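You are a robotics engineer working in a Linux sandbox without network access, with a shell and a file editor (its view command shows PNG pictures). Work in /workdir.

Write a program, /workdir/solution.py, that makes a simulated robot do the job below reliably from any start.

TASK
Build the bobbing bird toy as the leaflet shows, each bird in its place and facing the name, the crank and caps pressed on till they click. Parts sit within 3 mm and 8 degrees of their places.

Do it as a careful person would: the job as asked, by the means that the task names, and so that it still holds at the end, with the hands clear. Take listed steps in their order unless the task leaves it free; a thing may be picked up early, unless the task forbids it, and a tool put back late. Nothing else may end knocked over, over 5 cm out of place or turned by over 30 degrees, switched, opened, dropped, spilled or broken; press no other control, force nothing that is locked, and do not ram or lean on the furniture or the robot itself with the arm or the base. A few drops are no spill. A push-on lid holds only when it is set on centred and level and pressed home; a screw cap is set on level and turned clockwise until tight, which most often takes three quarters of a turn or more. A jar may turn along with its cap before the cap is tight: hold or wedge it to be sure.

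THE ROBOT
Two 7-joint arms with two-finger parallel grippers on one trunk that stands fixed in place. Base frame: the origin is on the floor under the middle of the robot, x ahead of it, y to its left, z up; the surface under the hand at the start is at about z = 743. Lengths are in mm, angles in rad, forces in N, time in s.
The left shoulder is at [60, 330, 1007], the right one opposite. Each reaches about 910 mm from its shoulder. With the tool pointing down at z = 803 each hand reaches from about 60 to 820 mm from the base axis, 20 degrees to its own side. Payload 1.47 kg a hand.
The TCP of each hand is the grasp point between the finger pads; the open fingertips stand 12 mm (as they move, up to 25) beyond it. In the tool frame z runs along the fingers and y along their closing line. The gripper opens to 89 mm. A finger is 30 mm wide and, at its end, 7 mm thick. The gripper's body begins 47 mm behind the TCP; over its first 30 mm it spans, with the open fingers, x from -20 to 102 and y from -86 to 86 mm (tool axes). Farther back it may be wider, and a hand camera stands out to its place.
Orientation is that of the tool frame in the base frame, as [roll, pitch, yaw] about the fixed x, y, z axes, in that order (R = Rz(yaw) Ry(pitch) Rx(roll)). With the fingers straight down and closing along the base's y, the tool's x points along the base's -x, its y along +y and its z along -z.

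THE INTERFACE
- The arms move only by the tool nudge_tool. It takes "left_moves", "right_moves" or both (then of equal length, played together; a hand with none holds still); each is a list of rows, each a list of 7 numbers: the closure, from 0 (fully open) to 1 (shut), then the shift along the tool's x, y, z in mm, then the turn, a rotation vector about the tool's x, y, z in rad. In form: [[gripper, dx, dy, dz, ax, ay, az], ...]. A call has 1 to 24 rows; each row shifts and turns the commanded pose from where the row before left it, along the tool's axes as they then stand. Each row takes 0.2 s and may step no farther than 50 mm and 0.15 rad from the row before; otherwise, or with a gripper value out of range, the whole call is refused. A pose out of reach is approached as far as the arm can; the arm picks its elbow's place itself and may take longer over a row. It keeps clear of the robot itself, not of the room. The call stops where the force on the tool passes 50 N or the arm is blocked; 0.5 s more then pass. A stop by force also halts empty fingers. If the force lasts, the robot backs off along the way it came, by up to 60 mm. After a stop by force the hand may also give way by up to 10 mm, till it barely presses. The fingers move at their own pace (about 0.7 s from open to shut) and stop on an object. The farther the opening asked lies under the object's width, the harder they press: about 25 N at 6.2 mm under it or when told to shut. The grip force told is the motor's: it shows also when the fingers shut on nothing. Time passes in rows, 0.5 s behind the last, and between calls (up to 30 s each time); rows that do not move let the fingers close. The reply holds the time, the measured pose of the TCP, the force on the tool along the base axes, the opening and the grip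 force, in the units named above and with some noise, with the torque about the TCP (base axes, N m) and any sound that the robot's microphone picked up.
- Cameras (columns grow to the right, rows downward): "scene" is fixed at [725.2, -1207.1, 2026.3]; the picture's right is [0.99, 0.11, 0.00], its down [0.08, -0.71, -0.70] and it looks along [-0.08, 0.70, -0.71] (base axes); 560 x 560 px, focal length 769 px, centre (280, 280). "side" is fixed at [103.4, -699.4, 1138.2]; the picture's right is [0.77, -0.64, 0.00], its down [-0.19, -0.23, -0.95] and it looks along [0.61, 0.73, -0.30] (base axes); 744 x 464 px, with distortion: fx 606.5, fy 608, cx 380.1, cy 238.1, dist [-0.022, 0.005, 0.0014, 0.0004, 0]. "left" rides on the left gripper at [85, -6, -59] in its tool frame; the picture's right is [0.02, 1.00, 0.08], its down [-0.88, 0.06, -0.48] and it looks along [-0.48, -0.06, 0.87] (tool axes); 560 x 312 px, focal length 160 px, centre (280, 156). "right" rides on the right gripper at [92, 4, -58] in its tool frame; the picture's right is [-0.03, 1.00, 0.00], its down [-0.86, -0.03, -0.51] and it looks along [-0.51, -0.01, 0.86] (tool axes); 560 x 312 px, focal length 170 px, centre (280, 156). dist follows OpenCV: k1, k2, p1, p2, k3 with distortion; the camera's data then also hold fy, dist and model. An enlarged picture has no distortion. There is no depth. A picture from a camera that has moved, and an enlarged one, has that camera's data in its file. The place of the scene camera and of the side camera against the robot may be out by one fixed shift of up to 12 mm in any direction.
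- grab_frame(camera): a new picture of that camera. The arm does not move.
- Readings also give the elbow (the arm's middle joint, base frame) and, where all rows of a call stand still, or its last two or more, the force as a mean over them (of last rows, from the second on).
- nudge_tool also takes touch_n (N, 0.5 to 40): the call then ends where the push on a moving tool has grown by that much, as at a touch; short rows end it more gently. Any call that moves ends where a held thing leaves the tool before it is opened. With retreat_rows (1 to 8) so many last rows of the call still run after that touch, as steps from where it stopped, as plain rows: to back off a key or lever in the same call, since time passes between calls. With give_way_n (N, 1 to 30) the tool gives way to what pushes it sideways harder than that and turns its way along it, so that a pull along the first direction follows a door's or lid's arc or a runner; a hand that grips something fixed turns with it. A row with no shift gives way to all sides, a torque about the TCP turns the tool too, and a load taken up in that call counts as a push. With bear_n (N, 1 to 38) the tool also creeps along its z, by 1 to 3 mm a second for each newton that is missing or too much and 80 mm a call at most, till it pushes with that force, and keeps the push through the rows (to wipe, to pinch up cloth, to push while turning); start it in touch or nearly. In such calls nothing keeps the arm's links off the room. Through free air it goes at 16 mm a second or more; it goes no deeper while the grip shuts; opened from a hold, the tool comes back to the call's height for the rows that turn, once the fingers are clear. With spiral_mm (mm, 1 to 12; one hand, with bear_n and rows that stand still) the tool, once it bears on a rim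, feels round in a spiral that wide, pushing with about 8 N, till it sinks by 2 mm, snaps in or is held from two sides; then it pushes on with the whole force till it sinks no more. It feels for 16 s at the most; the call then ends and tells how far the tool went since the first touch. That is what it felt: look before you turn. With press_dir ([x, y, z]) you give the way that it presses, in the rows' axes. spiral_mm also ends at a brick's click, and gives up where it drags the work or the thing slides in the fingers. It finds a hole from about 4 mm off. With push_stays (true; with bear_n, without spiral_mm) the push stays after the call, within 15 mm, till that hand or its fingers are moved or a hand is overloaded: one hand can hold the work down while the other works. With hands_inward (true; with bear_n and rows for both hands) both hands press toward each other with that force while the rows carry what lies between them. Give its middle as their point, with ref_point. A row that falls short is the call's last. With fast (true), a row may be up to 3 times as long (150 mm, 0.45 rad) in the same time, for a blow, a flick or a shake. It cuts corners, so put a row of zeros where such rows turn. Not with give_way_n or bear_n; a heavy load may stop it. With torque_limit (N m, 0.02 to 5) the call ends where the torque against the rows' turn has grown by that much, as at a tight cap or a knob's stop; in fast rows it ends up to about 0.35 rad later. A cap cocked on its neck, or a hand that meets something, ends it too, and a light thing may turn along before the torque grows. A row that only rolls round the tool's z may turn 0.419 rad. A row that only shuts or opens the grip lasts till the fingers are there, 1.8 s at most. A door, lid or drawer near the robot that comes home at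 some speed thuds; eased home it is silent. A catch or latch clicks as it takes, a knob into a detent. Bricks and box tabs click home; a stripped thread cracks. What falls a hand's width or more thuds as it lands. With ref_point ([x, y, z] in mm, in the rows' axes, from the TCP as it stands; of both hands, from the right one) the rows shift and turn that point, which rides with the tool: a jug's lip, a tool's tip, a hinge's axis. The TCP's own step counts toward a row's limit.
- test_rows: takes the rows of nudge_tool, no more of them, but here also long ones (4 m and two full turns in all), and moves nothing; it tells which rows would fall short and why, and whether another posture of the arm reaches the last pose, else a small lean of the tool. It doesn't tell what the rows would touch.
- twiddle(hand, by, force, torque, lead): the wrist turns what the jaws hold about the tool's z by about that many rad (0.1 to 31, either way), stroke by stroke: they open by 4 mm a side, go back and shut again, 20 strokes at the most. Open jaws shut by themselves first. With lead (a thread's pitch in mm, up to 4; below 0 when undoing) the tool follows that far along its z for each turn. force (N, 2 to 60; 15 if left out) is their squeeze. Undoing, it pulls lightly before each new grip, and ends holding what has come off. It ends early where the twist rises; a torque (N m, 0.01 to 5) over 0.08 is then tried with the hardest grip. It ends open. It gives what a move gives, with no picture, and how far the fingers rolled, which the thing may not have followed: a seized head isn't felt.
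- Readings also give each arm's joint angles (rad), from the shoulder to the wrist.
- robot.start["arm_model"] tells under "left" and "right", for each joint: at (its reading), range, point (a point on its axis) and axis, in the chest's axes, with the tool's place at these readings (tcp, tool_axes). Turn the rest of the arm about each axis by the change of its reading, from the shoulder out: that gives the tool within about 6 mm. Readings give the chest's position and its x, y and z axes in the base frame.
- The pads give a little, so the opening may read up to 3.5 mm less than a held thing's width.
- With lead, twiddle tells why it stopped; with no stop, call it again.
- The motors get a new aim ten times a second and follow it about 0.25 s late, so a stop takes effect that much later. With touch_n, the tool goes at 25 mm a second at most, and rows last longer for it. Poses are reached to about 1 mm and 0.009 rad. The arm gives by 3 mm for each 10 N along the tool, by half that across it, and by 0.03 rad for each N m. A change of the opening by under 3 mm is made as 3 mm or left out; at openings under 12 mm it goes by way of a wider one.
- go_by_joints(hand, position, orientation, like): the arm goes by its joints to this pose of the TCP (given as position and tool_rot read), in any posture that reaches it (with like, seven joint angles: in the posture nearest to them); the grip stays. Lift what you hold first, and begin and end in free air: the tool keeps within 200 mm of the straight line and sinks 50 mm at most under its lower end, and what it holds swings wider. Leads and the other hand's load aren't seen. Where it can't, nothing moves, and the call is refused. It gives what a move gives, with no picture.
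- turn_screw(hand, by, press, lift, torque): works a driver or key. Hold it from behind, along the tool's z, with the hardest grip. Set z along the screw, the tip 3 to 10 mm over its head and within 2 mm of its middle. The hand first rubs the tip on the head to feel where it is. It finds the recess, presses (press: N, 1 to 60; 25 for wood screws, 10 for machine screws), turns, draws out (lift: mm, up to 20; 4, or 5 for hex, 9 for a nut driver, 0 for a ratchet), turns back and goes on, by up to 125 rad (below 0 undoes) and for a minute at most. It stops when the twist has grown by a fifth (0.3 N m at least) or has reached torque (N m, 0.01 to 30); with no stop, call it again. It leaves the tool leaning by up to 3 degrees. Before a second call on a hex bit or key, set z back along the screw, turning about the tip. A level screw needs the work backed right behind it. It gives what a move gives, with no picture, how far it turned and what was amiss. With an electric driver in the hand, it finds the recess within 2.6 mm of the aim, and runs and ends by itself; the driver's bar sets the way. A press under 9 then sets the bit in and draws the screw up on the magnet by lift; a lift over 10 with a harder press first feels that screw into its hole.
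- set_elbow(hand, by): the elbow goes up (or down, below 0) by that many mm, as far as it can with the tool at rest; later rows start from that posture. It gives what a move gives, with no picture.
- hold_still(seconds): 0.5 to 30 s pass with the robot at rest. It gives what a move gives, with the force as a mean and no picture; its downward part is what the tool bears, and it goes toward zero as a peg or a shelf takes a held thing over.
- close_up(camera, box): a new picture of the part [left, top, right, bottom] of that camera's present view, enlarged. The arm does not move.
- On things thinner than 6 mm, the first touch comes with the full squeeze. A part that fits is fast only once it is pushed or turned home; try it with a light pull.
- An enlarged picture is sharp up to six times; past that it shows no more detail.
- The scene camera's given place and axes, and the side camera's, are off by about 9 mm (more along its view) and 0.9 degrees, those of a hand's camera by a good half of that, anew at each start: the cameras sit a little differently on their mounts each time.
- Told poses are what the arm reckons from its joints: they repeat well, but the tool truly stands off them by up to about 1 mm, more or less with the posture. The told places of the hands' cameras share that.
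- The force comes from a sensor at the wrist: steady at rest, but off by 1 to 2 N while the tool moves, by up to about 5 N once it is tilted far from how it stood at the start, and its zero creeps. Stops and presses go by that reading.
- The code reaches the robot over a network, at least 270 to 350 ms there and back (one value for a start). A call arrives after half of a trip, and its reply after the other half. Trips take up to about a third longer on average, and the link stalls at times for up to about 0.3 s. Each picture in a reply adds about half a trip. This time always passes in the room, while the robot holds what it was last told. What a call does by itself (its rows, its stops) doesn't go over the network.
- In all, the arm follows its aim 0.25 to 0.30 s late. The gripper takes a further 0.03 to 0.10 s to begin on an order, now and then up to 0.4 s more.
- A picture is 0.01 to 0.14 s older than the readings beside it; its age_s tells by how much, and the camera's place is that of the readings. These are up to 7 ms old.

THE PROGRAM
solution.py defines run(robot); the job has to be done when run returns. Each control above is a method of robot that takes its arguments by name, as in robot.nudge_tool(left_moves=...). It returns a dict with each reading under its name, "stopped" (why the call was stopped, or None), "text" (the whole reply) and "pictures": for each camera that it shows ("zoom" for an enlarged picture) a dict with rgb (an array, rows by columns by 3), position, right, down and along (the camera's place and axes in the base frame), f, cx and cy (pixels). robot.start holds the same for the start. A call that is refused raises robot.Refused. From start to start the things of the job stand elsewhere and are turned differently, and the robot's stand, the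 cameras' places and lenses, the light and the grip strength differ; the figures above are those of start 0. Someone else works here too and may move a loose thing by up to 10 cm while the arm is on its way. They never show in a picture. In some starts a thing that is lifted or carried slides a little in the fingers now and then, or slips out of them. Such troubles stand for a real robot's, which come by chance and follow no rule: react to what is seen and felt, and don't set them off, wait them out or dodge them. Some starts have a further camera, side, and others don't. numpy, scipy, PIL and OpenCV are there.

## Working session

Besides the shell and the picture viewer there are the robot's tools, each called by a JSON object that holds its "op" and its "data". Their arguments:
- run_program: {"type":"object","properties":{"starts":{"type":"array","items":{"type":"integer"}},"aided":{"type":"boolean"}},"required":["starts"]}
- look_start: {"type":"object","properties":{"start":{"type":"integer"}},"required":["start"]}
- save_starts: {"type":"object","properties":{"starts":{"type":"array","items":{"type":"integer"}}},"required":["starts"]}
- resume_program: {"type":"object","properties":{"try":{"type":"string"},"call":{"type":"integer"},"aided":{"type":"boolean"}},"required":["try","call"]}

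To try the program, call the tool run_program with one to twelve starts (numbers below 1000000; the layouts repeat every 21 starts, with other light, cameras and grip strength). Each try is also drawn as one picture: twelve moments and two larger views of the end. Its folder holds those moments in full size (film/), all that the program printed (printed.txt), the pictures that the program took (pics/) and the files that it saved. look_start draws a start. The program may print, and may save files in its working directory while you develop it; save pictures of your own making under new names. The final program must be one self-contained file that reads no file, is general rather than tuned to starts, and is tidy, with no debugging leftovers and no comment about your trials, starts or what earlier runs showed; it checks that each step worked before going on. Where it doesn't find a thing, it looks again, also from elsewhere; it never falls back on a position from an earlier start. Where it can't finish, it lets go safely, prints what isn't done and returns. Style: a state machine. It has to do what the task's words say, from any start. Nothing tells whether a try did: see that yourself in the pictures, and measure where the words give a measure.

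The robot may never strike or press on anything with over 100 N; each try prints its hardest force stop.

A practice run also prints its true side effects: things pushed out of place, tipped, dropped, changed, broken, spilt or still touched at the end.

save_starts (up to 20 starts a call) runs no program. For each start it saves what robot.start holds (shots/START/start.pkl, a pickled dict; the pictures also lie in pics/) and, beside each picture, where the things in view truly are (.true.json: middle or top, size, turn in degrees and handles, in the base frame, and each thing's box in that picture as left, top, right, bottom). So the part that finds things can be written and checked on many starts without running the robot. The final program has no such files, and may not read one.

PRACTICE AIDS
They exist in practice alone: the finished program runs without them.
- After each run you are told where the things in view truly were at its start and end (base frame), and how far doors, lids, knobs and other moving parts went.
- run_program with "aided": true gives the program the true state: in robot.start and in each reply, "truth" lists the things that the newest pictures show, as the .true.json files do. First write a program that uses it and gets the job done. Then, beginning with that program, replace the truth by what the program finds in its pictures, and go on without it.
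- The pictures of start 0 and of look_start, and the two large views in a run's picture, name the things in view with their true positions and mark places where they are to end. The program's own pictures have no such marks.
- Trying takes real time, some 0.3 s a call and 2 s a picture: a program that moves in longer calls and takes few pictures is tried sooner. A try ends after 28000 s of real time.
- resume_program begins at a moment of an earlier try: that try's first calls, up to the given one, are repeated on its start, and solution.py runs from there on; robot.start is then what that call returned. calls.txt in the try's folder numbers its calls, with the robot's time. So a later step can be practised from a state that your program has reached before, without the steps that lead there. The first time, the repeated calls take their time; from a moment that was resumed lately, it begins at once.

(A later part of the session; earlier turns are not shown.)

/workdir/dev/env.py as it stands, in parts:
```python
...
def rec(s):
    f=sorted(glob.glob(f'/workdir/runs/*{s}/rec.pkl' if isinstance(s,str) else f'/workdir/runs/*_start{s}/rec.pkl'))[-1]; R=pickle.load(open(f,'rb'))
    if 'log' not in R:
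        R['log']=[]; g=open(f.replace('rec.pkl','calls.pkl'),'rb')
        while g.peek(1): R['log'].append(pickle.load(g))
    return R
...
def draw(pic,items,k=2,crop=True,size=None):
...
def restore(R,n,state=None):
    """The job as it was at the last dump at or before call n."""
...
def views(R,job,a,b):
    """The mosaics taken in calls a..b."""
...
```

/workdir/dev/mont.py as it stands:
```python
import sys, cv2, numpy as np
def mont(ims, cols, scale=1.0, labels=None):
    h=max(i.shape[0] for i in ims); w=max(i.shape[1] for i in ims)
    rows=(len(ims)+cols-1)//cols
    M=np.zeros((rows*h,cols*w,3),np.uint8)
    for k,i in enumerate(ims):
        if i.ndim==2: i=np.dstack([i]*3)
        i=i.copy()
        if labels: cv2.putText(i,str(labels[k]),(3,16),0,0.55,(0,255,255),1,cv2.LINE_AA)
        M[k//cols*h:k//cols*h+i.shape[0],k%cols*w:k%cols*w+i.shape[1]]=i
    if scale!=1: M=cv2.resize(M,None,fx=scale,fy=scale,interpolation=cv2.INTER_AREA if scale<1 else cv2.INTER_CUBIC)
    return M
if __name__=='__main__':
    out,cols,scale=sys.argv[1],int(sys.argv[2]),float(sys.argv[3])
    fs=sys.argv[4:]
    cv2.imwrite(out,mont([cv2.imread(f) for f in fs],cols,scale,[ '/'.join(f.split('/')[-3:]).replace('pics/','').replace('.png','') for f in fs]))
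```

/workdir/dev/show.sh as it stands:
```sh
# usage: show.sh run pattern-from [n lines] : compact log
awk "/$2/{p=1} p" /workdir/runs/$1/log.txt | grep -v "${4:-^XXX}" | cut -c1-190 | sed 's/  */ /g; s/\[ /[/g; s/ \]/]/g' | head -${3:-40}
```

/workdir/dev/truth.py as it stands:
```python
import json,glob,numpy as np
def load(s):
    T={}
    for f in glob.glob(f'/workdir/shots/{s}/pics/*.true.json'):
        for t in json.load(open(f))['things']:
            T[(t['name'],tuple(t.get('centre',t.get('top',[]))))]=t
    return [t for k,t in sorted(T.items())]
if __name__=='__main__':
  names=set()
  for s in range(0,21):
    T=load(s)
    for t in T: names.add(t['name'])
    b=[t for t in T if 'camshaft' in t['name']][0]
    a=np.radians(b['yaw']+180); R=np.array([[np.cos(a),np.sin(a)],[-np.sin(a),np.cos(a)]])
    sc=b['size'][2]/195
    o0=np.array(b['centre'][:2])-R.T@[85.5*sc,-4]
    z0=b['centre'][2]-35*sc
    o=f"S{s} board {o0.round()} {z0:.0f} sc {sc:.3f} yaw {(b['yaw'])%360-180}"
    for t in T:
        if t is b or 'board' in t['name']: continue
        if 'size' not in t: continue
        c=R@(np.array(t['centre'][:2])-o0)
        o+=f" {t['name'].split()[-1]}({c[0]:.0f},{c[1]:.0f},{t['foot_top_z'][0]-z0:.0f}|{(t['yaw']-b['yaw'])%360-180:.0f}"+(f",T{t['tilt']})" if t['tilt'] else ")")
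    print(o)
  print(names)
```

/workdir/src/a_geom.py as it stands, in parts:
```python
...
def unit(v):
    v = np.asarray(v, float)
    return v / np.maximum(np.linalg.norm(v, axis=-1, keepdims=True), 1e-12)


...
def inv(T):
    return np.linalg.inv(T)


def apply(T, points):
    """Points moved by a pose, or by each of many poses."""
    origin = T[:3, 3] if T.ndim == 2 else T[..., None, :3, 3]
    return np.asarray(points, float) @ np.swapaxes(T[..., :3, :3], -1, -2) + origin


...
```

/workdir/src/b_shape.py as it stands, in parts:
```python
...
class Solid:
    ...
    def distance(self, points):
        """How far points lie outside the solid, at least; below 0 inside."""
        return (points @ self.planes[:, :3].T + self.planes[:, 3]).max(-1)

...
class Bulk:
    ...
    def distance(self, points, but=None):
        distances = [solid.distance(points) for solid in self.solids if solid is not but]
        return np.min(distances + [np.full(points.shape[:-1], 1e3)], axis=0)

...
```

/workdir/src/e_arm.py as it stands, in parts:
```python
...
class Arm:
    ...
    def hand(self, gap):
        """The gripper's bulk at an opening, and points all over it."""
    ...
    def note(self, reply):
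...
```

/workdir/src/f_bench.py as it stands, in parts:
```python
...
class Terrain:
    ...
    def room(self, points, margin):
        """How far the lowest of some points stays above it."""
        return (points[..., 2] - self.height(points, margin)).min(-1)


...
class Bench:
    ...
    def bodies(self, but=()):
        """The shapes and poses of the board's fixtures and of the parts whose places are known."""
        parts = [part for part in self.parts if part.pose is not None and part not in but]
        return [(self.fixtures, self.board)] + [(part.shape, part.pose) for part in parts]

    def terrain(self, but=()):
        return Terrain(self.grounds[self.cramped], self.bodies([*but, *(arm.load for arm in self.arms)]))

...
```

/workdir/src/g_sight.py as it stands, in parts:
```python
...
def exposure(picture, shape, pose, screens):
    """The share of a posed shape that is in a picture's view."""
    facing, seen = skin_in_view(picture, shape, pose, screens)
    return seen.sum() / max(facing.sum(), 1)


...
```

{"op": "run_program", "data": {"starts": [22,44,33,35,24,27,29,30]}}

```text
start 22: the program ran to its end; ended at 701 s after 393 calls; force stops 0; side effects: none; picture: runs/014_start22/film.png
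truly, at the start (base frame, mm): toy frame middle [652.0, 106.0, 789.0], turned -52.0 degrees; camshaft middle [752.0, 155.0, 765.0], turned -170.0 degrees; guide deck middle [450.0, 310.0, 748.0], turned -142.0 degrees; push rod middle [691.0, 425.0, 770.0], turned 100.0 degrees; whittled bird middle [810.0, 94.0, 766.0], turned 178.0 degrees; push rod middle [678.0, 362.0, 770.0], turned -74.0 degrees; whittled bird middle [828.0, -201.0, 755.0], turned -25.0 degrees; push rod middle [707.0, 305.0, 770.0], turned 8.0 degrees; whittled bird middle [723.0, -173.0, 766.0], turned 137.0 degrees; acorn cap middle [611.0, 499.0, 741.0], turned 136.0 degrees; acorn cap middle [630.0, 254.0, 752.0], turned 149.0 degrees; crank disc middle [638.0, -63.0, 761.0], turned 10.0 degrees; bobbing bird toy project board middle [669.0, 144.0, 749.0], turned -80.0 degrees; duster middle [670.0, -305.0, 751.0], its own corners [[756.0, -293.0, 732.0], [655.0, -372.0, 732.0], [663.0, -257.0, 732.0], [730.0, -281.0, 769.0]], 18% lying open
truly, at the end (base frame, mm): toy frame middle [654.0, 100.0, 789.0], turned -51.0 degrees; camshaft middle [657.0, 98.0, 786.0], turned -141.0 degrees; guide deck middle [654.0, 101.0, 818.0], turned -51.0 degrees; push rod middle [625.0, 136.0, 830.0], turned 39.0 degrees; whittled bird middle [626.0, 137.0, 871.0], turned -50.0 degrees; push rod middle [683.0, 65.0, 825.0], turned -51.0 degrees; whittled bird middle [657.0, 103.0, 867.0], turned -51.0 degrees; push rod middle [655.0, 101.0, 827.0], turned -51.0 degrees; whittled bird middle [685.0, 66.0, 866.0], turned -51.0 degrees; acorn cap middle [619.0, 173.0, 835.0], turned 102.0 degrees; acorn cap middle [718.0, 51.0, 835.0], turned -157.0 degrees; crank disc middle [720.0, 21.0, 785.0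], turned -141.0 degrees; duster middle [670.0, -305.0, 751.0], its own corners [[756.0, -293.0, 732.0], [655.0, -372.0, 732.0], [663.0, -257.0, 732.0], [730.0, -281.0, 769.0]], 18% lying open
deck: the left hand was stopped: stopped (left hand): the held thing left the tool; the commanded pose is now the measured one
The toy is built.
sim 700 s, real 1080 s, cpu 127 s, calls 393, peak 324 MB

start 44: the program ran to its end; ended at 574 s after 321 calls; force stops 0; side effects: none; picture: runs/014_start44/film.png
truly, at the start (base frame, mm): toy frame middle [589.0, 37.0, 799.0], turned -78.0 degrees; camshaft middle [704.0, 40.0, 774.0], turned -178.0 degrees; guide deck middle [497.0, 258.0, 759.0], turned -52.0 degrees; push rod middle [678.0, 328.0, 779.0], turned -90.0 degrees; whittled bird middle [711.0, -212.0, 774.0], turned 53.0 degrees; push rod middle [680.0, 280.0, 779.0], turned -81.0 degrees; whittled bird middle [640.0, -266.0, 774.0], turned -177.0 degrees; push rod middle [658.0, 244.0, 779.0], turned -155.0 degrees; whittled bird middle [589.0, -118.0, 774.0], turned -69.0 degrees; acorn cap middle [679.0, 407.0, 748.0], turned -30.0 degrees; acorn cap middle [759.0, 139.0, 760.0], turned -9.0 degrees; crank disc middle [555.0, -169.0, 770.0], turned 3.0 degrees; bobbing bird toy project board middle [616.0, 41.0, 757.0], turned -88.0 degrees
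truly, at the end (base frame, mm): toy frame middle [590.0, 36.0, 799.0], turned -78.0 degrees; camshaft middle [591.0, 33.0, 795.0], turned -168.0 degrees; guide deck middle [591.0, 35.0, 829.0], turned -78.0 degrees; push rod middle [580.0, 83.0, 842.0], turned -78.0 degrees; whittled bird middle [581.0, 83.0, 885.0], turned -78.0 degrees; push rod middle [591.0, 36.0, 838.0], turned -78.0 degrees; whittled bird middle [594.0, 37.0, 880.0], turned -78.0 degrees; push rod middle [600.0, -12.0, 838.0], turned -168.0 degrees; whittled bird middle [601.0, -12.0, 880.0], turned -78.0 degrees; acorn cap middle [592.0, 120.0, 847.0], turned -64.0 degrees; acorn cap middle [626.0, -41.0, 847.0], turned -13.0 degrees; crank disc middle [612.0, -69.0, 795.0], turned 12.0 degrees; duster middle [557.0, -404.0, 758.0], its own corners [[644.0, -404.0, 739.0], [533.0, -469.0, 739.0], [557.0, -356.0, 739.0], [620.0, -388.0, 777.0]], 18% lying open
The toy is built.
sim 574 s, real 863 s, cpu 88 s, calls 321, peak 278 MB

start 33: the program ran to its end; ended at 374 s after 189 calls; force stops 0; side effects: none; picture: runs/014_start33/film.png
truly, at the start (base frame, mm): toy frame middle [653.0, 11.0, 811.0], turned 91.0 degrees; camshaft middle [761.0, -79.0, 786.0], turned -178.0 degrees; guide deck middle [528.0, 97.0, 770.0], turned 71.0 degrees; push rod middle [735.0, 211.0, 791.0], turned 6.0 degrees; whittled bird middle [634.0, -395.0, 786.0], turned -56.0 degrees; push rod middle [737.0, 163.0, 791.0], turned 6.0 degrees; whittled bird middle [770.0, -374.0, 786.0], turned 126.0 degrees; push rod middle [739.0, 114.0, 791.0], turned 97.0 degrees; whittled bird middle [682.0, -318.0, 786.0], turned 44.0 degrees; acorn cap middle [688.0, 203.0, 771.0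], turned -170.0 degrees; acorn cap middle [820.0, 7.0, 771.0], turned 59.0 degrees; crank disc middle [611.0, -291.0, 781.0], turned 2.0 degrees
truly, at the end (base frame, mm): toy frame middle [652.0, 11.0, 811.0], turned 90.0 degrees; camshaft middle [761.0, -79.0, 786.0], turned -178.0 degrees; guide deck middle [528.0, 97.0, 770.0], turned 71.0 degrees; push rod middle [735.0, 211.0, 791.0], turned 6.0 degrees; whittled bird middle [634.0, -395.0, 786.0], turned -56.0 degrees; push rod middle [737.0, 163.0, 791.0], turned 6.0 degrees; whittled bird middle [770.0, -374.0, 786.0], turned 126.0 degrees; push rod middle [739.0, 114.0, 791.0], turned 97.0 degrees; whittled bird middle [682.0, -318.0, 786.0], turned 44.0 degrees; acorn cap middle [688.0, 203.0, 771.0], turned -170.0 degrees; acorn cap middle [820.0, 7.0, 771.0], turned 59.0 degrees; crank disc middle [611.0, -291.0, 781.0], turned 2.0 degrees; duster middle [619.0, -535.0, 769.0], its own corners [[707.0, -536.0, 750.0], [595.0, -599.0, 750.0], [621.0, -486.0, 750.0], [683.0, -520.0, 788.0]], 18% lying open
camshaft: the fingers met something on their way down
camshaft: the fingers met something on their way down
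camshaft: the fingers met something on their way down
camshaft: the fingers met something on their way down
camshaft: the fingers met something on their way down
camshaft: the fingers met something on their way down
camshaft: the fingers met something on their way down
camshaft: the fingers met something on their way down
camshaft: the fingers met something on their way down
Not done: camshaft, crank, deck, cap, cap, rod, rod, rod, red bird, white bird, green bird
sim 374 s, real 561 s, cpu 93 s, calls 189, peak 258 MB

start 35: the program ran to its end; ended at 585 s after 314 calls; force stops 0; side effects: none; picture: runs/014_start35/film.png
truly, at the start (base frame, mm): toy frame middle [574.0, -25.0, 789.0], turned -102.0 degrees; camshaft middle [710.0, -39.0, 765.0], turned -178.0 degrees; guide deck middle [452.0, 27.0, 746.0], turned -87.0 degrees; push rod middle [667.0, 228.0, 770.0], turned -4.0 degrees; whittled bird middle [665.0, -330.0, 765.0], turned -14.0 degrees; push rod middle [689.0, 196.0, 770.0], turned -180.0 degrees; whittled bird middle [734.0, -335.0, 765.0], turned 146.0 degrees; push rod middle [690.0, 149.0, 770.0], turned 94.0 degrees; whittled bird middle [615.0, -212.0, 765.0], turned -161.0 degrees; acorn cap middle [752.0, 203.0, 751.0], turned -9.0 degrees; acorn cap middle [659.0, -44.0, 751.0], turned 155.0 degrees; crank disc middle [563.0, -243.0, 761.0], turned 2.0 degrees; bobbing bird toy project board middle [625.0, -38.0, 748.0], turned -88.0 degrees; duster middle [549.0, -487.0, 750.0], its own corners [[636.0, -489.0, 731.0], [524.0, -551.0, 731.0], [550.0, -438.0, 731.0], [612.0, -472.0, 768.0]], 18% lying open
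truly, at the end (base frame, mm): toy frame middle [573.0, -28.0, 789.0], turned -102.0 degrees; camshaft middle [573.0, -31.0, 786.0], turned 168.0 degrees; guide deck middle [573.0, -28.0, 818.0], turned -102.0 degrees; push rod middle [574.0, -28.0, 827.0], turned -12.0 degrees; whittled bird middle [586.0, 18.0, 873.0], turned -102.0 degrees; push rod middle [584.0, 18.0, 831.0], turned 168.0 degrees; whittled bird middle [577.0, -29.0, 869.0], turned -102.0 degrees; push rod middle [563.0, -74.0, 827.0], turned 78.0 degrees; whittled bird middle [566.0, -75.0, 869.0], turned -102.0 degrees; acorn cap middle [575.0, -110.0, 836.0], turned -35.0 degrees; acorn cap middle [608.0, 47.0, 836.0], turned 170.0 degrees; crank disc middle [552.0, -131.0, 785.0], turned 112.0 degrees; duster middle [549.0, -487.0, 750.0], its own corners [[636.0, -489.0, 731.0], [524.0, -551.0, 731.0], [550.0, -438.0, 731.0], [612.0, -472.0, 768.0]], 18% lying open
The toy is built.
sim 585 s, real 874 s, cpu 93 s, calls 314, peak 269 MB

start 24: the program ran to its end; ended at 712 s after 404 calls; force stops 0; side effects: none; picture: runs/014_start24/film.png
truly, at the start (base frame, mm): toy frame middle [630.0, -22.0, 796.0], turned -86.0 degrees; camshaft middle [750.0, -65.0, 771.0], turned 174.0 degrees; guide deck middle [508.0, 144.0, 754.0], turned 163.0 degrees; push rod middle [764.0, 229.0, 776.0], turned 84.0 degrees; whittled bird middle [743.0, -407.0, 771.0], turned 33.0 degrees; push rod middle [738.0, 182.0, 776.0], turned -97.0 degrees; whittled bird middle [756.0, -208.0, 771.0], turned -46.0 degrees; push rod middle [755.0, 132.0, 776.0], turned -90.0 degrees; whittled bird middle [702.0, -313.0, 771.0], turned -105.0 degrees; acorn cap middle [699.0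, 182.0, 756.0], turned -130.0 degrees; acorn cap middle [720.0, 127.0, 756.0], turned 128.0 degrees; crank disc middle [572.0, -255.0, 766.0], turned -6.0 degrees; bobbing bird toy project board middle [663.0, -52.0, 753.0], turned -96.0 degrees; duster middle [543.0, -485.0, 754.0], its own corners [[629.0, -496.0, 735.0], [511.0, -546.0, 735.0], [549.0, -437.0, 735.0], [607.0, -478.0, 772.0]], 18% lying open
truly, at the end (base frame, mm): toy frame middle [631.0, -28.0, 796.0], turned -87.0 degrees; camshaft middle [631.0, -31.0, 792.0], turned -177.0 degrees; guide deck middle [631.0, -28.0, 826.0], turned -87.0 degrees; push rod middle [631.0, -28.0, 835.0], turned 93.0 degrees; whittled bird middle [629.0, 21.0, 883.0], turned -87.0 degrees; push rod middle [628.0, 21.0, 840.0], turned -87.0 degrees; whittled bird middle [634.0, -28.0, 878.0], turned -87.0 degrees; push rod middle [634.0, -78.0, 835.0], turned -87.0 degrees; whittled bird middle [635.0, -78.0, 878.0], turned -86.0 degrees; acorn cap middle [646.0, 56.0, 845.0], turned -92.0 degrees; acorn cap middle [655.0, -111.0, 845.0], turned 100.0 degrees; crank disc middle [637.0, -137.0, 791.0], turned 4.0 degrees; duster middle [543.0, -485.0, 754.0], its own corners [[629.0, -496.0, 735.0], [511.0, -546.0, 735.0], [549.0, -437.0, 735.0], [607.0, -478.0, 772.0]], 18% lying open
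The toy is built.
sim 712 s, real 1078 s, cpu 142 s, calls 404, peak 330 MB

start 27: the program ran to its end; ended at 564 s after 326 calls; force stops 0; side effects: none; picture: runs/014_start27/film.png
truly, at the start (base frame, mm): toy frame middle [666.0, 79.0, 804.0], turned -78.0 degrees; camshaft middle [784.0, 111.0, 779.0], turned -169.0 degrees; guide deck middle [488.0, 245.0, 762.0], turned -166.0 degrees; push rod middle [694.0, 374.0, 785.0], turned -70.0 degrees; whittled bird middle [846.0, -100.0, 780.0], turned 96.0 degrees; push rod middle [722.0, 339.0, 785.0], turned -166.0 degrees; whittled bird middle [706.0, -181.0, 780.0], turned -173.0 degrees; push rod middle [732.0, 293.0, 785.0], turned 102.0 degrees; whittled bird middle [793.0, -59.0, 780.0], turned -78.0 degrees; acorn cap middle [694.0, 465.0, 754.0], turned 73.0 degrees; acorn cap middle [747.0, 226.0, 765.0], turned 27.0 degrees; crank disc middle [675.0, -117.0, 775.0], turned 12.0 degrees; yellow lead middle [463.0, -610.0, 748.0]; yellow plug middle [545.0, -567.0, 752.0], turned -83.0 degrees; yellow plug middle [563.0, -634.0, 752.0], turned -91.0 degrees
truly, at the end (base frame, mm): toy frame middle [666.0, 78.0, 804.0], turned -78.0 degrees; camshaft middle [667.0, 75.0, 800.0], turned -168.0 degrees; guide deck middle [666.0, 79.0, 833.0], turned -78.0 degrees; push rod middle [656.0, 125.0, 846.0], turned -78.0 degrees; whittled bird middle [656.0, 125.0, 888.0], turned -78.0 degrees; push rod middle [667.0, 79.0, 842.0], turned 102.0 degrees; whittled bird middle [669.0, 79.0, 884.0], turned -78.0 degrees; push rod middle [676.0, 33.0, 842.0], turned 102.0 degrees; whittled bird middle [677.0, 32.0, 883.0], turned -78.0 degrees; acorn cap middle [668.0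, 161.0, 851.0], turned 43.0 degrees; acorn cap middle [702.0, 4.0, 851.0], turned 37.0 degrees; crank disc middle [689.0, -25.0, 800.0], turned 12.0 degrees; duster middle [715.0, -352.0, 764.0], its own corners [[801.0, -337.0, 745.0], [703.0, -420.0, 745.0], [707.0, -304.0, 745.0], [774.0, -326.0, 782.0]], 18% lying open
The toy is built.
sim 564 s, real 875 s, cpu 95 s, calls 326, peak 263 MB

start 29: the program ran to its end; ended at 571 s after 317 calls; force stops 0; side effects: none; picture: runs/014_start29/film.png
truly, at the start (base frame, mm): toy frame middle [650.0, 65.0, 805.0], turned -101.0 degrees; camshaft middle [736.0, 41.0, 779.0], turned 175.0 degrees; guide deck middle [480.0, 235.0, 761.0], turned -129.0 degrees; push rod middle [723.0, 339.0, 784.0], turned 87.0 degrees; whittled bird middle [642.0, -246.0, 779.0], turned -92.0 degrees; push rod middle [741.0, 290.0, 784.0], turned 180.0 degrees; whittled bird middle [720.0, -311.0, 779.0], turned 88.0 degrees; push rod middle [737.0, 241.0, 784.0], turned -2.0 degrees; whittled bird middle [608.0, -173.0, 779.0], turned -15.0 degrees; acorn cap middle [678.0, 337.0, 764.0], turned -115.0 degrees; acorn cap middle [777.0, 235.0, 764.0], turned 126.0 degrees; crank disc middle [557.0, -155.0, 774.0], turned -5.0 degrees
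truly, at the end (base frame, mm): toy frame middle [650.0, 65.0, 805.0], turned -101.0 degrees; camshaft middle [649.0, 62.0, 801.0], turned 169.0 degrees; guide deck middle [650.0, 65.0, 835.0], turned -101.0 degrees; push rod middle [659.0, 114.0, 849.0], turned 79.0 degrees; whittled bird middle [660.0, 114.0, 893.0], turned -101.0 degrees; push rod middle [651.0, 65.0, 844.0], turned 169.0 degrees; whittled bird middle [654.0, 64.0, 888.0], turned -101.0 degrees; push rod middle [641.0, 16.0, 844.0], turned -11.0 degrees; whittled bird middle [642.0, 16.0, 888.0], turned -101.0 degrees; acorn cap middle [685.0, 144.0, 854.0], turned -39.0 degrees; acorn cap middle [654.0, -22.0, 854.0], turned 108.0 degrees; crank disc middle [629.0, -44.0, 800.0], turned -11.0 degrees; duster middle [532.0, -381.0, 762.0], its own corners [[619.0, -392.0, 743.0], [501.0, -443.0, 743.0], [538.0, -333.0, 743.0], [598.0, -374.0, 779.0]], 18% lying open
The toy is built.
sim 571 s, real 898 s, cpu 92 s, calls 317, peak 276 MB

start 30: the program ran to its end; ended at 568 s after 320 calls; force stops 0; side effects: none; picture: runs/014_start30/film.png
truly, at the start (base frame, mm): toy frame middle [550.0, -95.0, 808.0], turned -80.0 degrees; camshaft middle [705.0, -90.0, 783.0], turned 179.0 degrees; guide deck middle [524.0, 168.0, 768.0], turned -93.0 degrees; push rod middle [696.0, 203.0, 788.0], turned -90.0 degrees; whittled bird middle [720.0, -385.0, 783.0], turned -124.0 degrees; push rod middle [672.0, 173.0, 788.0], turned -31.0 degrees; whittled bird middle [694.0, -280.0, 783.0], turned 39.0 degrees; push rod middle [694.0, 105.0, 788.0], turned 91.0 degrees; whittled bird middle [556.0, -335.0, 783.0], turned 117.0 degrees; acorn cap middle [689.0,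 240.0, 768.0], turned 123.0 degrees; acorn cap middle [774.0, -54.0, 768.0], turned 59.0 degrees; crank disc middle [543.0, -294.0, 778.0], turned -1.0 degrees; bobbing bird toy project board middle [617.0, -85.0, 766.0], turned -91.0 degrees
truly, at the end (base frame, mm): toy frame middle [550.0, -96.0, 808.0], turned -79.0 degrees; camshaft middle [551.0, -99.0, 805.0], turned -169.0 degrees; guide deck middle [550.0, -96.0, 838.0], turned -79.0 degrees; push rod middle [540.0, -48.0, 852.0], turned -79.0 degrees; whittled bird middle [541.0, -48.0, 895.0], turned -80.0 degrees; push rod middle [550.0, -96.0, 847.0], turned 11.0 degrees; whittled bird middle [554.0, -95.0, 890.0], turned -79.0 degrees; push rod middle [559.0, -144.0, 847.0], turned 11.0 degrees; whittled bird middle [560.0, -144.0, 890.0], turned -79.0 degrees; acorn cap middle [584.0, -175.0, 857.0], turned 52.0 degrees; crank disc middle [570.0, -203.0, 804.0], turned -171.0 degrees; duster middle [532.0, -526.0, 766.0], its own corners [[620.0, -531.0, 748.0], [504.0, -589.0, 748.0], [534.0, -477.0, 748.0], [596.0, -514.0, 783.0]], 18% lying open
The toy is built.
sim 568 s, real 883 s, cpu 84 s, calls 320, peak 273 MB
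```

```bash
cd /workdir; sh dev/show.sh 014_start33 'calibration' 48 'settle|== '; for r in 22 44 35 24 27 29 30; do echo $r $(grep -h " short" runs/014_start$r/log.txt | sed 's/ bird//' | awk '{printf "%s:%s ", $3, $4}') $(grep -h "== \(PRESS\|SET_D\|SLIDE\|RECO\)" runs/014_start$r/log.txt | tr -d ' ='); done; python dev/mont.py /tmp/x/m.jpg 3 0.6 $(ls runs/014_start33/s0* | head -3)
```

```text
[54] calibration 1.0 [0.93 0.9 0.93 0.75 0.94 0.86 0.95 0.93 0.87 0.91 0.74 0.91 0.93 0.91] [-1.55 3.63 4.94 -4.24 6.63 -2.27] [2.5 4.39 -1.87 4.56 3.04 -8.66]
[54] == FIND_PARTS
[54] found deck 0.97 [527.63 97.89 770.16] [0.33 0.94 0.] [0. -0. 1.]
[54] found camshaft 0.77 [762.35 -79.6 784.87] [1. 0.04 -0.01] [0.04 -1. -0.]
[54] found red bird 0.87 [634.63 -395.16 786.05] [0.56 -0.83 0.] [0. 0. 1.]
[54] found white bird 0.84 [771.22 -374.6 786.05] [-0.58 0.81 0.] [0. -0. 1.]
[54] found green bird 0.82 [682.68 -318.4 786.05] [0.71 0.7 0.] [-0. -0. 1.]
[54] found crank 0.82 [611.94 -290.76 780.97] [1. 0.06 0.] [0.06 -1. 0.]
[54] found rod 0.89 [735.83 212.42 790.78] [1. 0.09 -0.] [0. -0. 1.]
[54] found rod 0.89 [737.65 163.48 790.78] [1. 0.09 -0.] [0. 0. 1.]
[54] found rod 0.87 [739.35 114.66 790.78] [0.99 0.11 -0.] [0. -0. 1.]
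[54] found cap 0.99 [688.19 204.21 771.21] [1. 0.04 0.] [-0. -0. 1.]
[54] found cap 0.95 [820.5 8.06 771.21] [1. 0.03 0.] [-0. 0. 1.]
[54] == READ_LEAFLET
[54] leaflet 0.96 ('red', 'pale', 'green')
[54] == PLAN
[54] hold camshaft 4.72 False right [-0.97 -0.04 -0.25 0.25 -0.16 -0.95 754.99 -72.71 800.59] [-0.02 1. 0. 653.08 11.6 805.65]
[54] == APPROACH
 [55] 110s nudge r [429.8, -360.0, 1053.1] F[0.6, 0.2, 0.0] gap 40.7 
 [56] 113s go_by r [749.5, -74.0, 871.4] F[1.3, 0.3, 0.3] gap 40.7 
[57] refit camshaft 0.84 [-1.4 0.06 0.] [0. -0. 0.07]
[57] == GRASP
 [58] 118s nudge r [752.8, -73.0, 808.8] F[1.1, 0.1, 0.9] gap 40.7 {'touch_n': 5} {'stopped': 'stopped in row 16 (right hand): the force on the tool changed by as much as was asked; the', '
[58] grasp [-1.75 1.23 7.97]
[58] TROUBLE the fingers met something on their way down
[58] == RECOVER
 [59] 119s nudge l [430.0, 280.1, 1052.8] F[0.5, 0.1, 0.1] gap 88.8 
 [60] 122s nudge r [753.4, -72.3, 857.9] F[0.7, 0.3, 0.2] gap 40.7 
 [61] 124s nudge r [753.5, -72.4, 858.2] F[0.8, 0.2, 0.3] gap 88.8 
 [62] 127s go_by r [723.3, -141.7, 1018.5] F[0.1, 0.0, 0.1] gap 88.8 
 [65] 130s go_by r [691.9, -70.0, 1016.9] F[0.6, 0.4, 0.6] gap 88.8 
 [68] 134s go_by r [614.2, -136.1, 967.0] F[1.3, 0.1, 0.0] gap 88.8 
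[70] refit frame 0.83 [-0.07 -0.76 -0.] [-0. 0. -0.04]
[70] refit camshaft 0.88 [0.34 -0.21 0.34] [-0.02 -1.1 -0.01]
[70] refit rod 0.91 [-0.08 -1.44 -0.] [0. -0. 0.11]
[70] refit rod 0.78 [-0.27 -1.12 -0.] [0. -0. 0.72]
[70] refit rod 0.71 [-0.11 -2.18 -0.] [0. -0. 0.23]
[70] refit cap 0.94 [0.16 -0.72 -1.57] [1.6 -5.59 0.16]
[70] refit cap 1.0 [0.14 -1.8 -0.] [0. 0. 10.43]
[70] == PLAN
[70] hold camshaft 4.61 False right [-0.96 -0.04 -0.26 0.27 -0.16 -0.95 753.62 -72.86 800.78] [-0.01 1. -0. 653. 10.84 805.65]
[70] == APPROACH
 [71] 141s nudge r [614.4, -135.7, 967.0] F[1.1, 0.3, 0.3] gap 40.7 
 [72] 146s go_by r [746.8, -73.5, 870.7] F[0.8, 0.5, 0.3] gap 40.7 
[73] refit camshaft 0.86 [-0.24 -0. -0.] [0. 0. 0.02]
[73] == GRASP
 [74] 151s nudge r [752.3, -72.3, 810.5] F[1.7, 0.7, 1.3] gap 40.7 {'touch_n': 5} {'stopped': 'stopped in row 15 (right hand): the force on the tool changed by as much as was asked; the', '
[74] grasp [-1.08 1.53 9.61]
22 camshaft:-0.16 crank:-0.08 deck:-0.19 cap:0.61 cap:7.44 cap:-0.46 rod:0.78 rod:1.29 rod:-0.88 red:-1.18 white:0.46 green:-0.71 [143]PRESS [170]RECOVER [353]SET_DOWN
44 camshaft:0.34 crank:-0.79 deck:25.33 deck:-0.77 cap:1.06 cap:0.53 rod:22.48 rod:-0.32 rod:-0.05 rod:0.19 red:-0.73 white:-0.89 green:-0.22 [82]SET_DOWN
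35 camshaft:0.26 crank:-1.35 deck:-0.2 cap:1.34 cap:1.84 rod:0.24 rod:0.58 rod:0.29 red:-0.44 white:-0.65 green:-0.39
24 camshaft:-0.39 crank:-0.26 deck:-0.2 cap:8.33 cap:0.73 cap:1.78 rod:0.69 rod:0.9 rod:27.73 rod:-0.27 red:-0.8 white:-0.74 green:-0.46 [179]PRESS
27 camshaft:-0.29 crank:-0.53 deck:-0.43 cap:7.61 cap:0.41 cap:0.64 rod:-0.23 rod:0.19 rod:-0.85 red:-0.73 white:-0.98 green:-1.29 [242]SET_DOWN
29 camshaft:-0.25 crank:-0.3 deck:-0.33 cap:8.07 cap:0.67 cap:1.19 rod:-0.35 rod:0.09 rod:0.43 red:0.03 white:-0.78 green:-0.68
30 camshaft:0.87 crank:-0.48 deck:0.07 cap:9.3 cap:2.5 cap:-0.06 rod:0.95 rod:27.83 rod:1.03 rod:0.6 red:1.0 white:0.01 green:1.43
```

View /tmp/x/m.jpg

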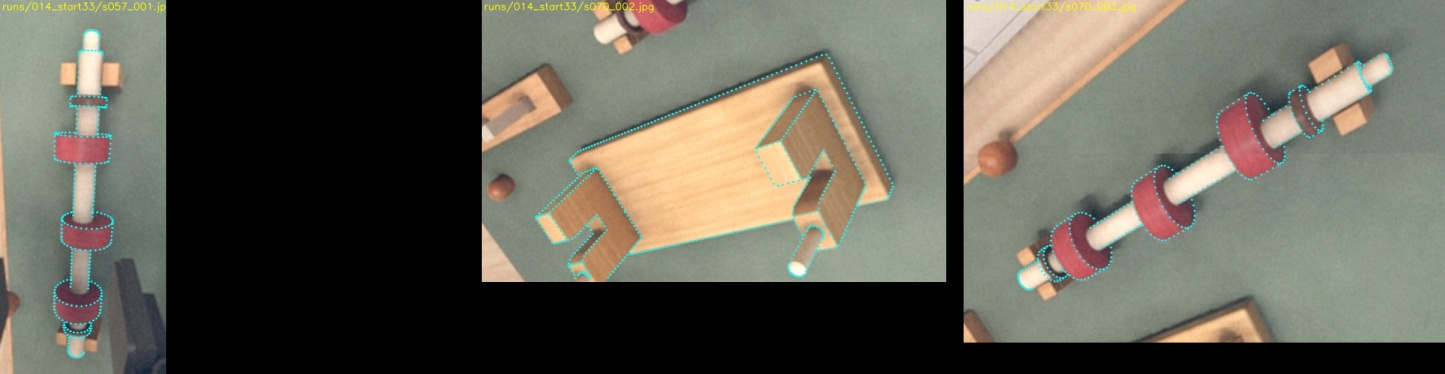

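View /workdir/runs/014_start35/film.png

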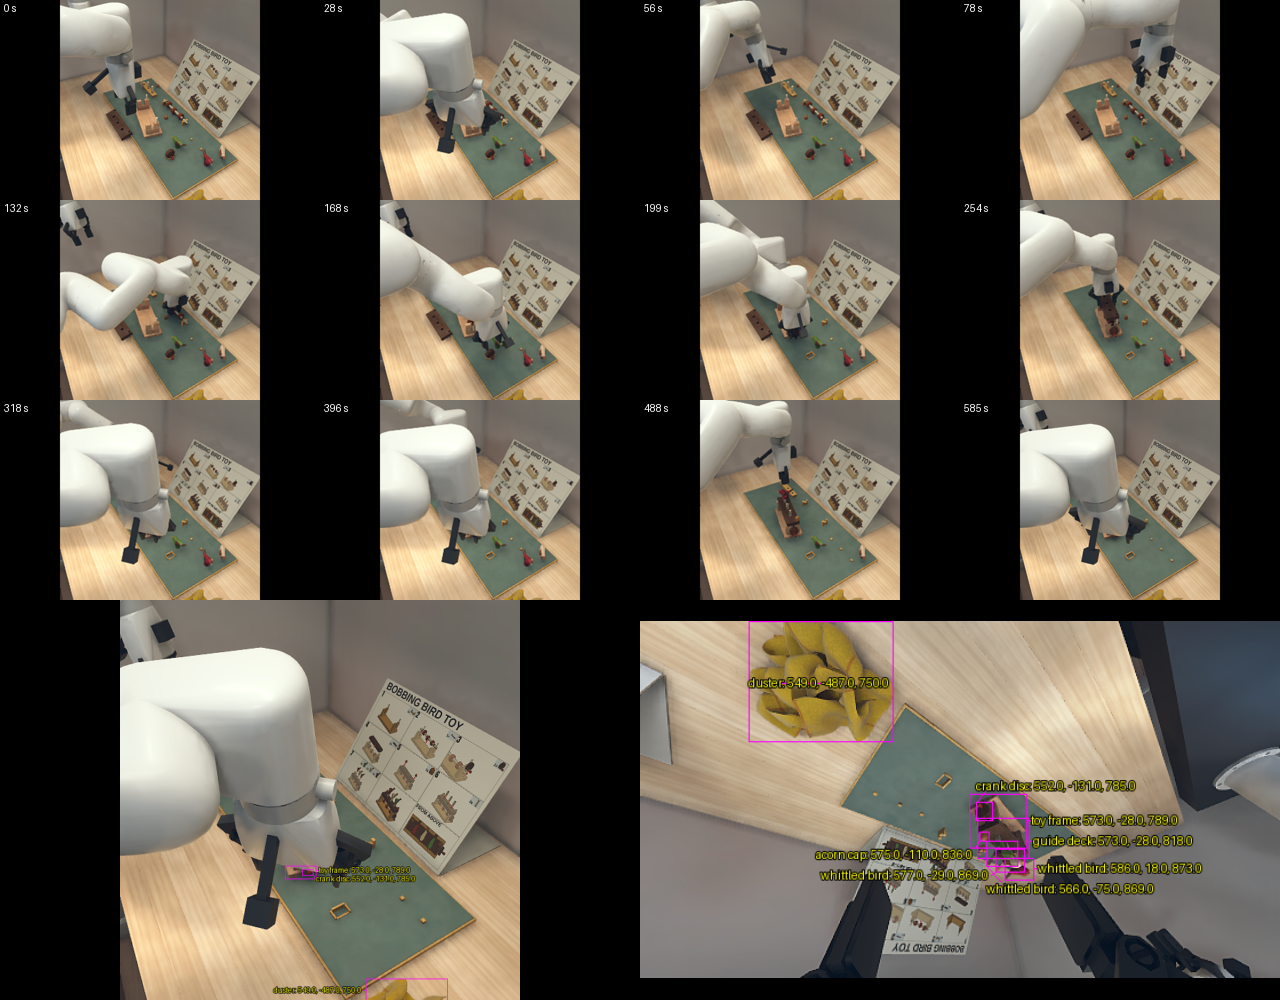

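```bash
cd /workdir && python - <<'E'
exec(open('/workdir/dev/env.py').read())
R=rec('014_start33'); job=restore(R,57,'GRASP'); arm=job.hold.arm; b=job.bench
bulk,pts=arm.hand(40.7); print(len(pts))
for n in (58,74):
  arm.note(R['log'][n-1][2])
  for T in (arm.pose,job.hold.tool):
    for p in b.parts:
        P=apply(inv(T)@p.pose,np.vstack([p.shape.skin,p.shape.points])); d=bulk.distance(P)
        if d.min()<5: print(n,p.name,d.min().round(1),P[d.argmin()])
print(b.terrain([job.hold.part]).room(apply(job.hold.tool,pts),2))
for r in (22,44,35,24,30):
    R=rec('014_start%d'%r); k=[k for k in R['keep'] if k[1]=='INSPECT'][-1]; job=restore(R,k[0],'INSPECT'); V=views(R,job,k[0]+1,k[0]+60)[:3]; c=job.steps[1].part
    v=max(V,key=lambda v:exposure(v,c.shape,c.pose,job.bench.bodies([c]))+unit(v.eye-c.pose[:3,3])@c.pose[:3,2])
    cv2.imwrite('/tmp/x/c%d.png'%r,draw(v,[(c.shape,c.pose)],3,size=(400,400)))
E
python dev/mont.py /tmp/x/m.jpg 5 1 /tmp/x/c22.png /tmp/x/c44.png /tmp/x/c35.png /tmp/x/c24.png /tmp/x/c30.png; python - <<'E'
import json,glob
for f in sorted(glob.glob('/workdir/shots/4/pics/*.true.json'))[:1]:
    for t in json.load(open(f)) if isinstance(json.load(open(f)),list) else json.load(open(f)).get('things',[]):
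        if 'crank' in t['name'] or 'camsh' in t['name']: print(t)
E
```

```text
1426
58 frame 0.1 [ -3.11  61.3  -39.89]
58 camshaft 4.0 [ 0.69 16.49 27.71]
58 frame -6.2 [ -1.48  59.94 -48.02]
74 frame -0.0 [ -2.8   60.52 -39.17]
74 camshaft 3.6 [-7.7  16.86 26.16]
74 frame -6.2 [ -1.48  59.94 -48.02]
2.085664501213728
{'name': 'camshaft', 'centre': [692.0, -74.0, 772.0], 'size': [36.0, 36.0, 200.0], 'yaw': -180.0, 'tilt': 90, 'foot_top_z': [754.0, 790.0], 'box': [188, 192, 246, 203]}
{'name': 'crank disc', 'centre': [534.0, -281.0, 767.0], 'size': [39.0, 39.0, 28.0], 'yaw': 0.0, 'tilt': 90, 'foot_top_z': [746.0, 788.0], 'box': [131, 149, 146, 163]}
```

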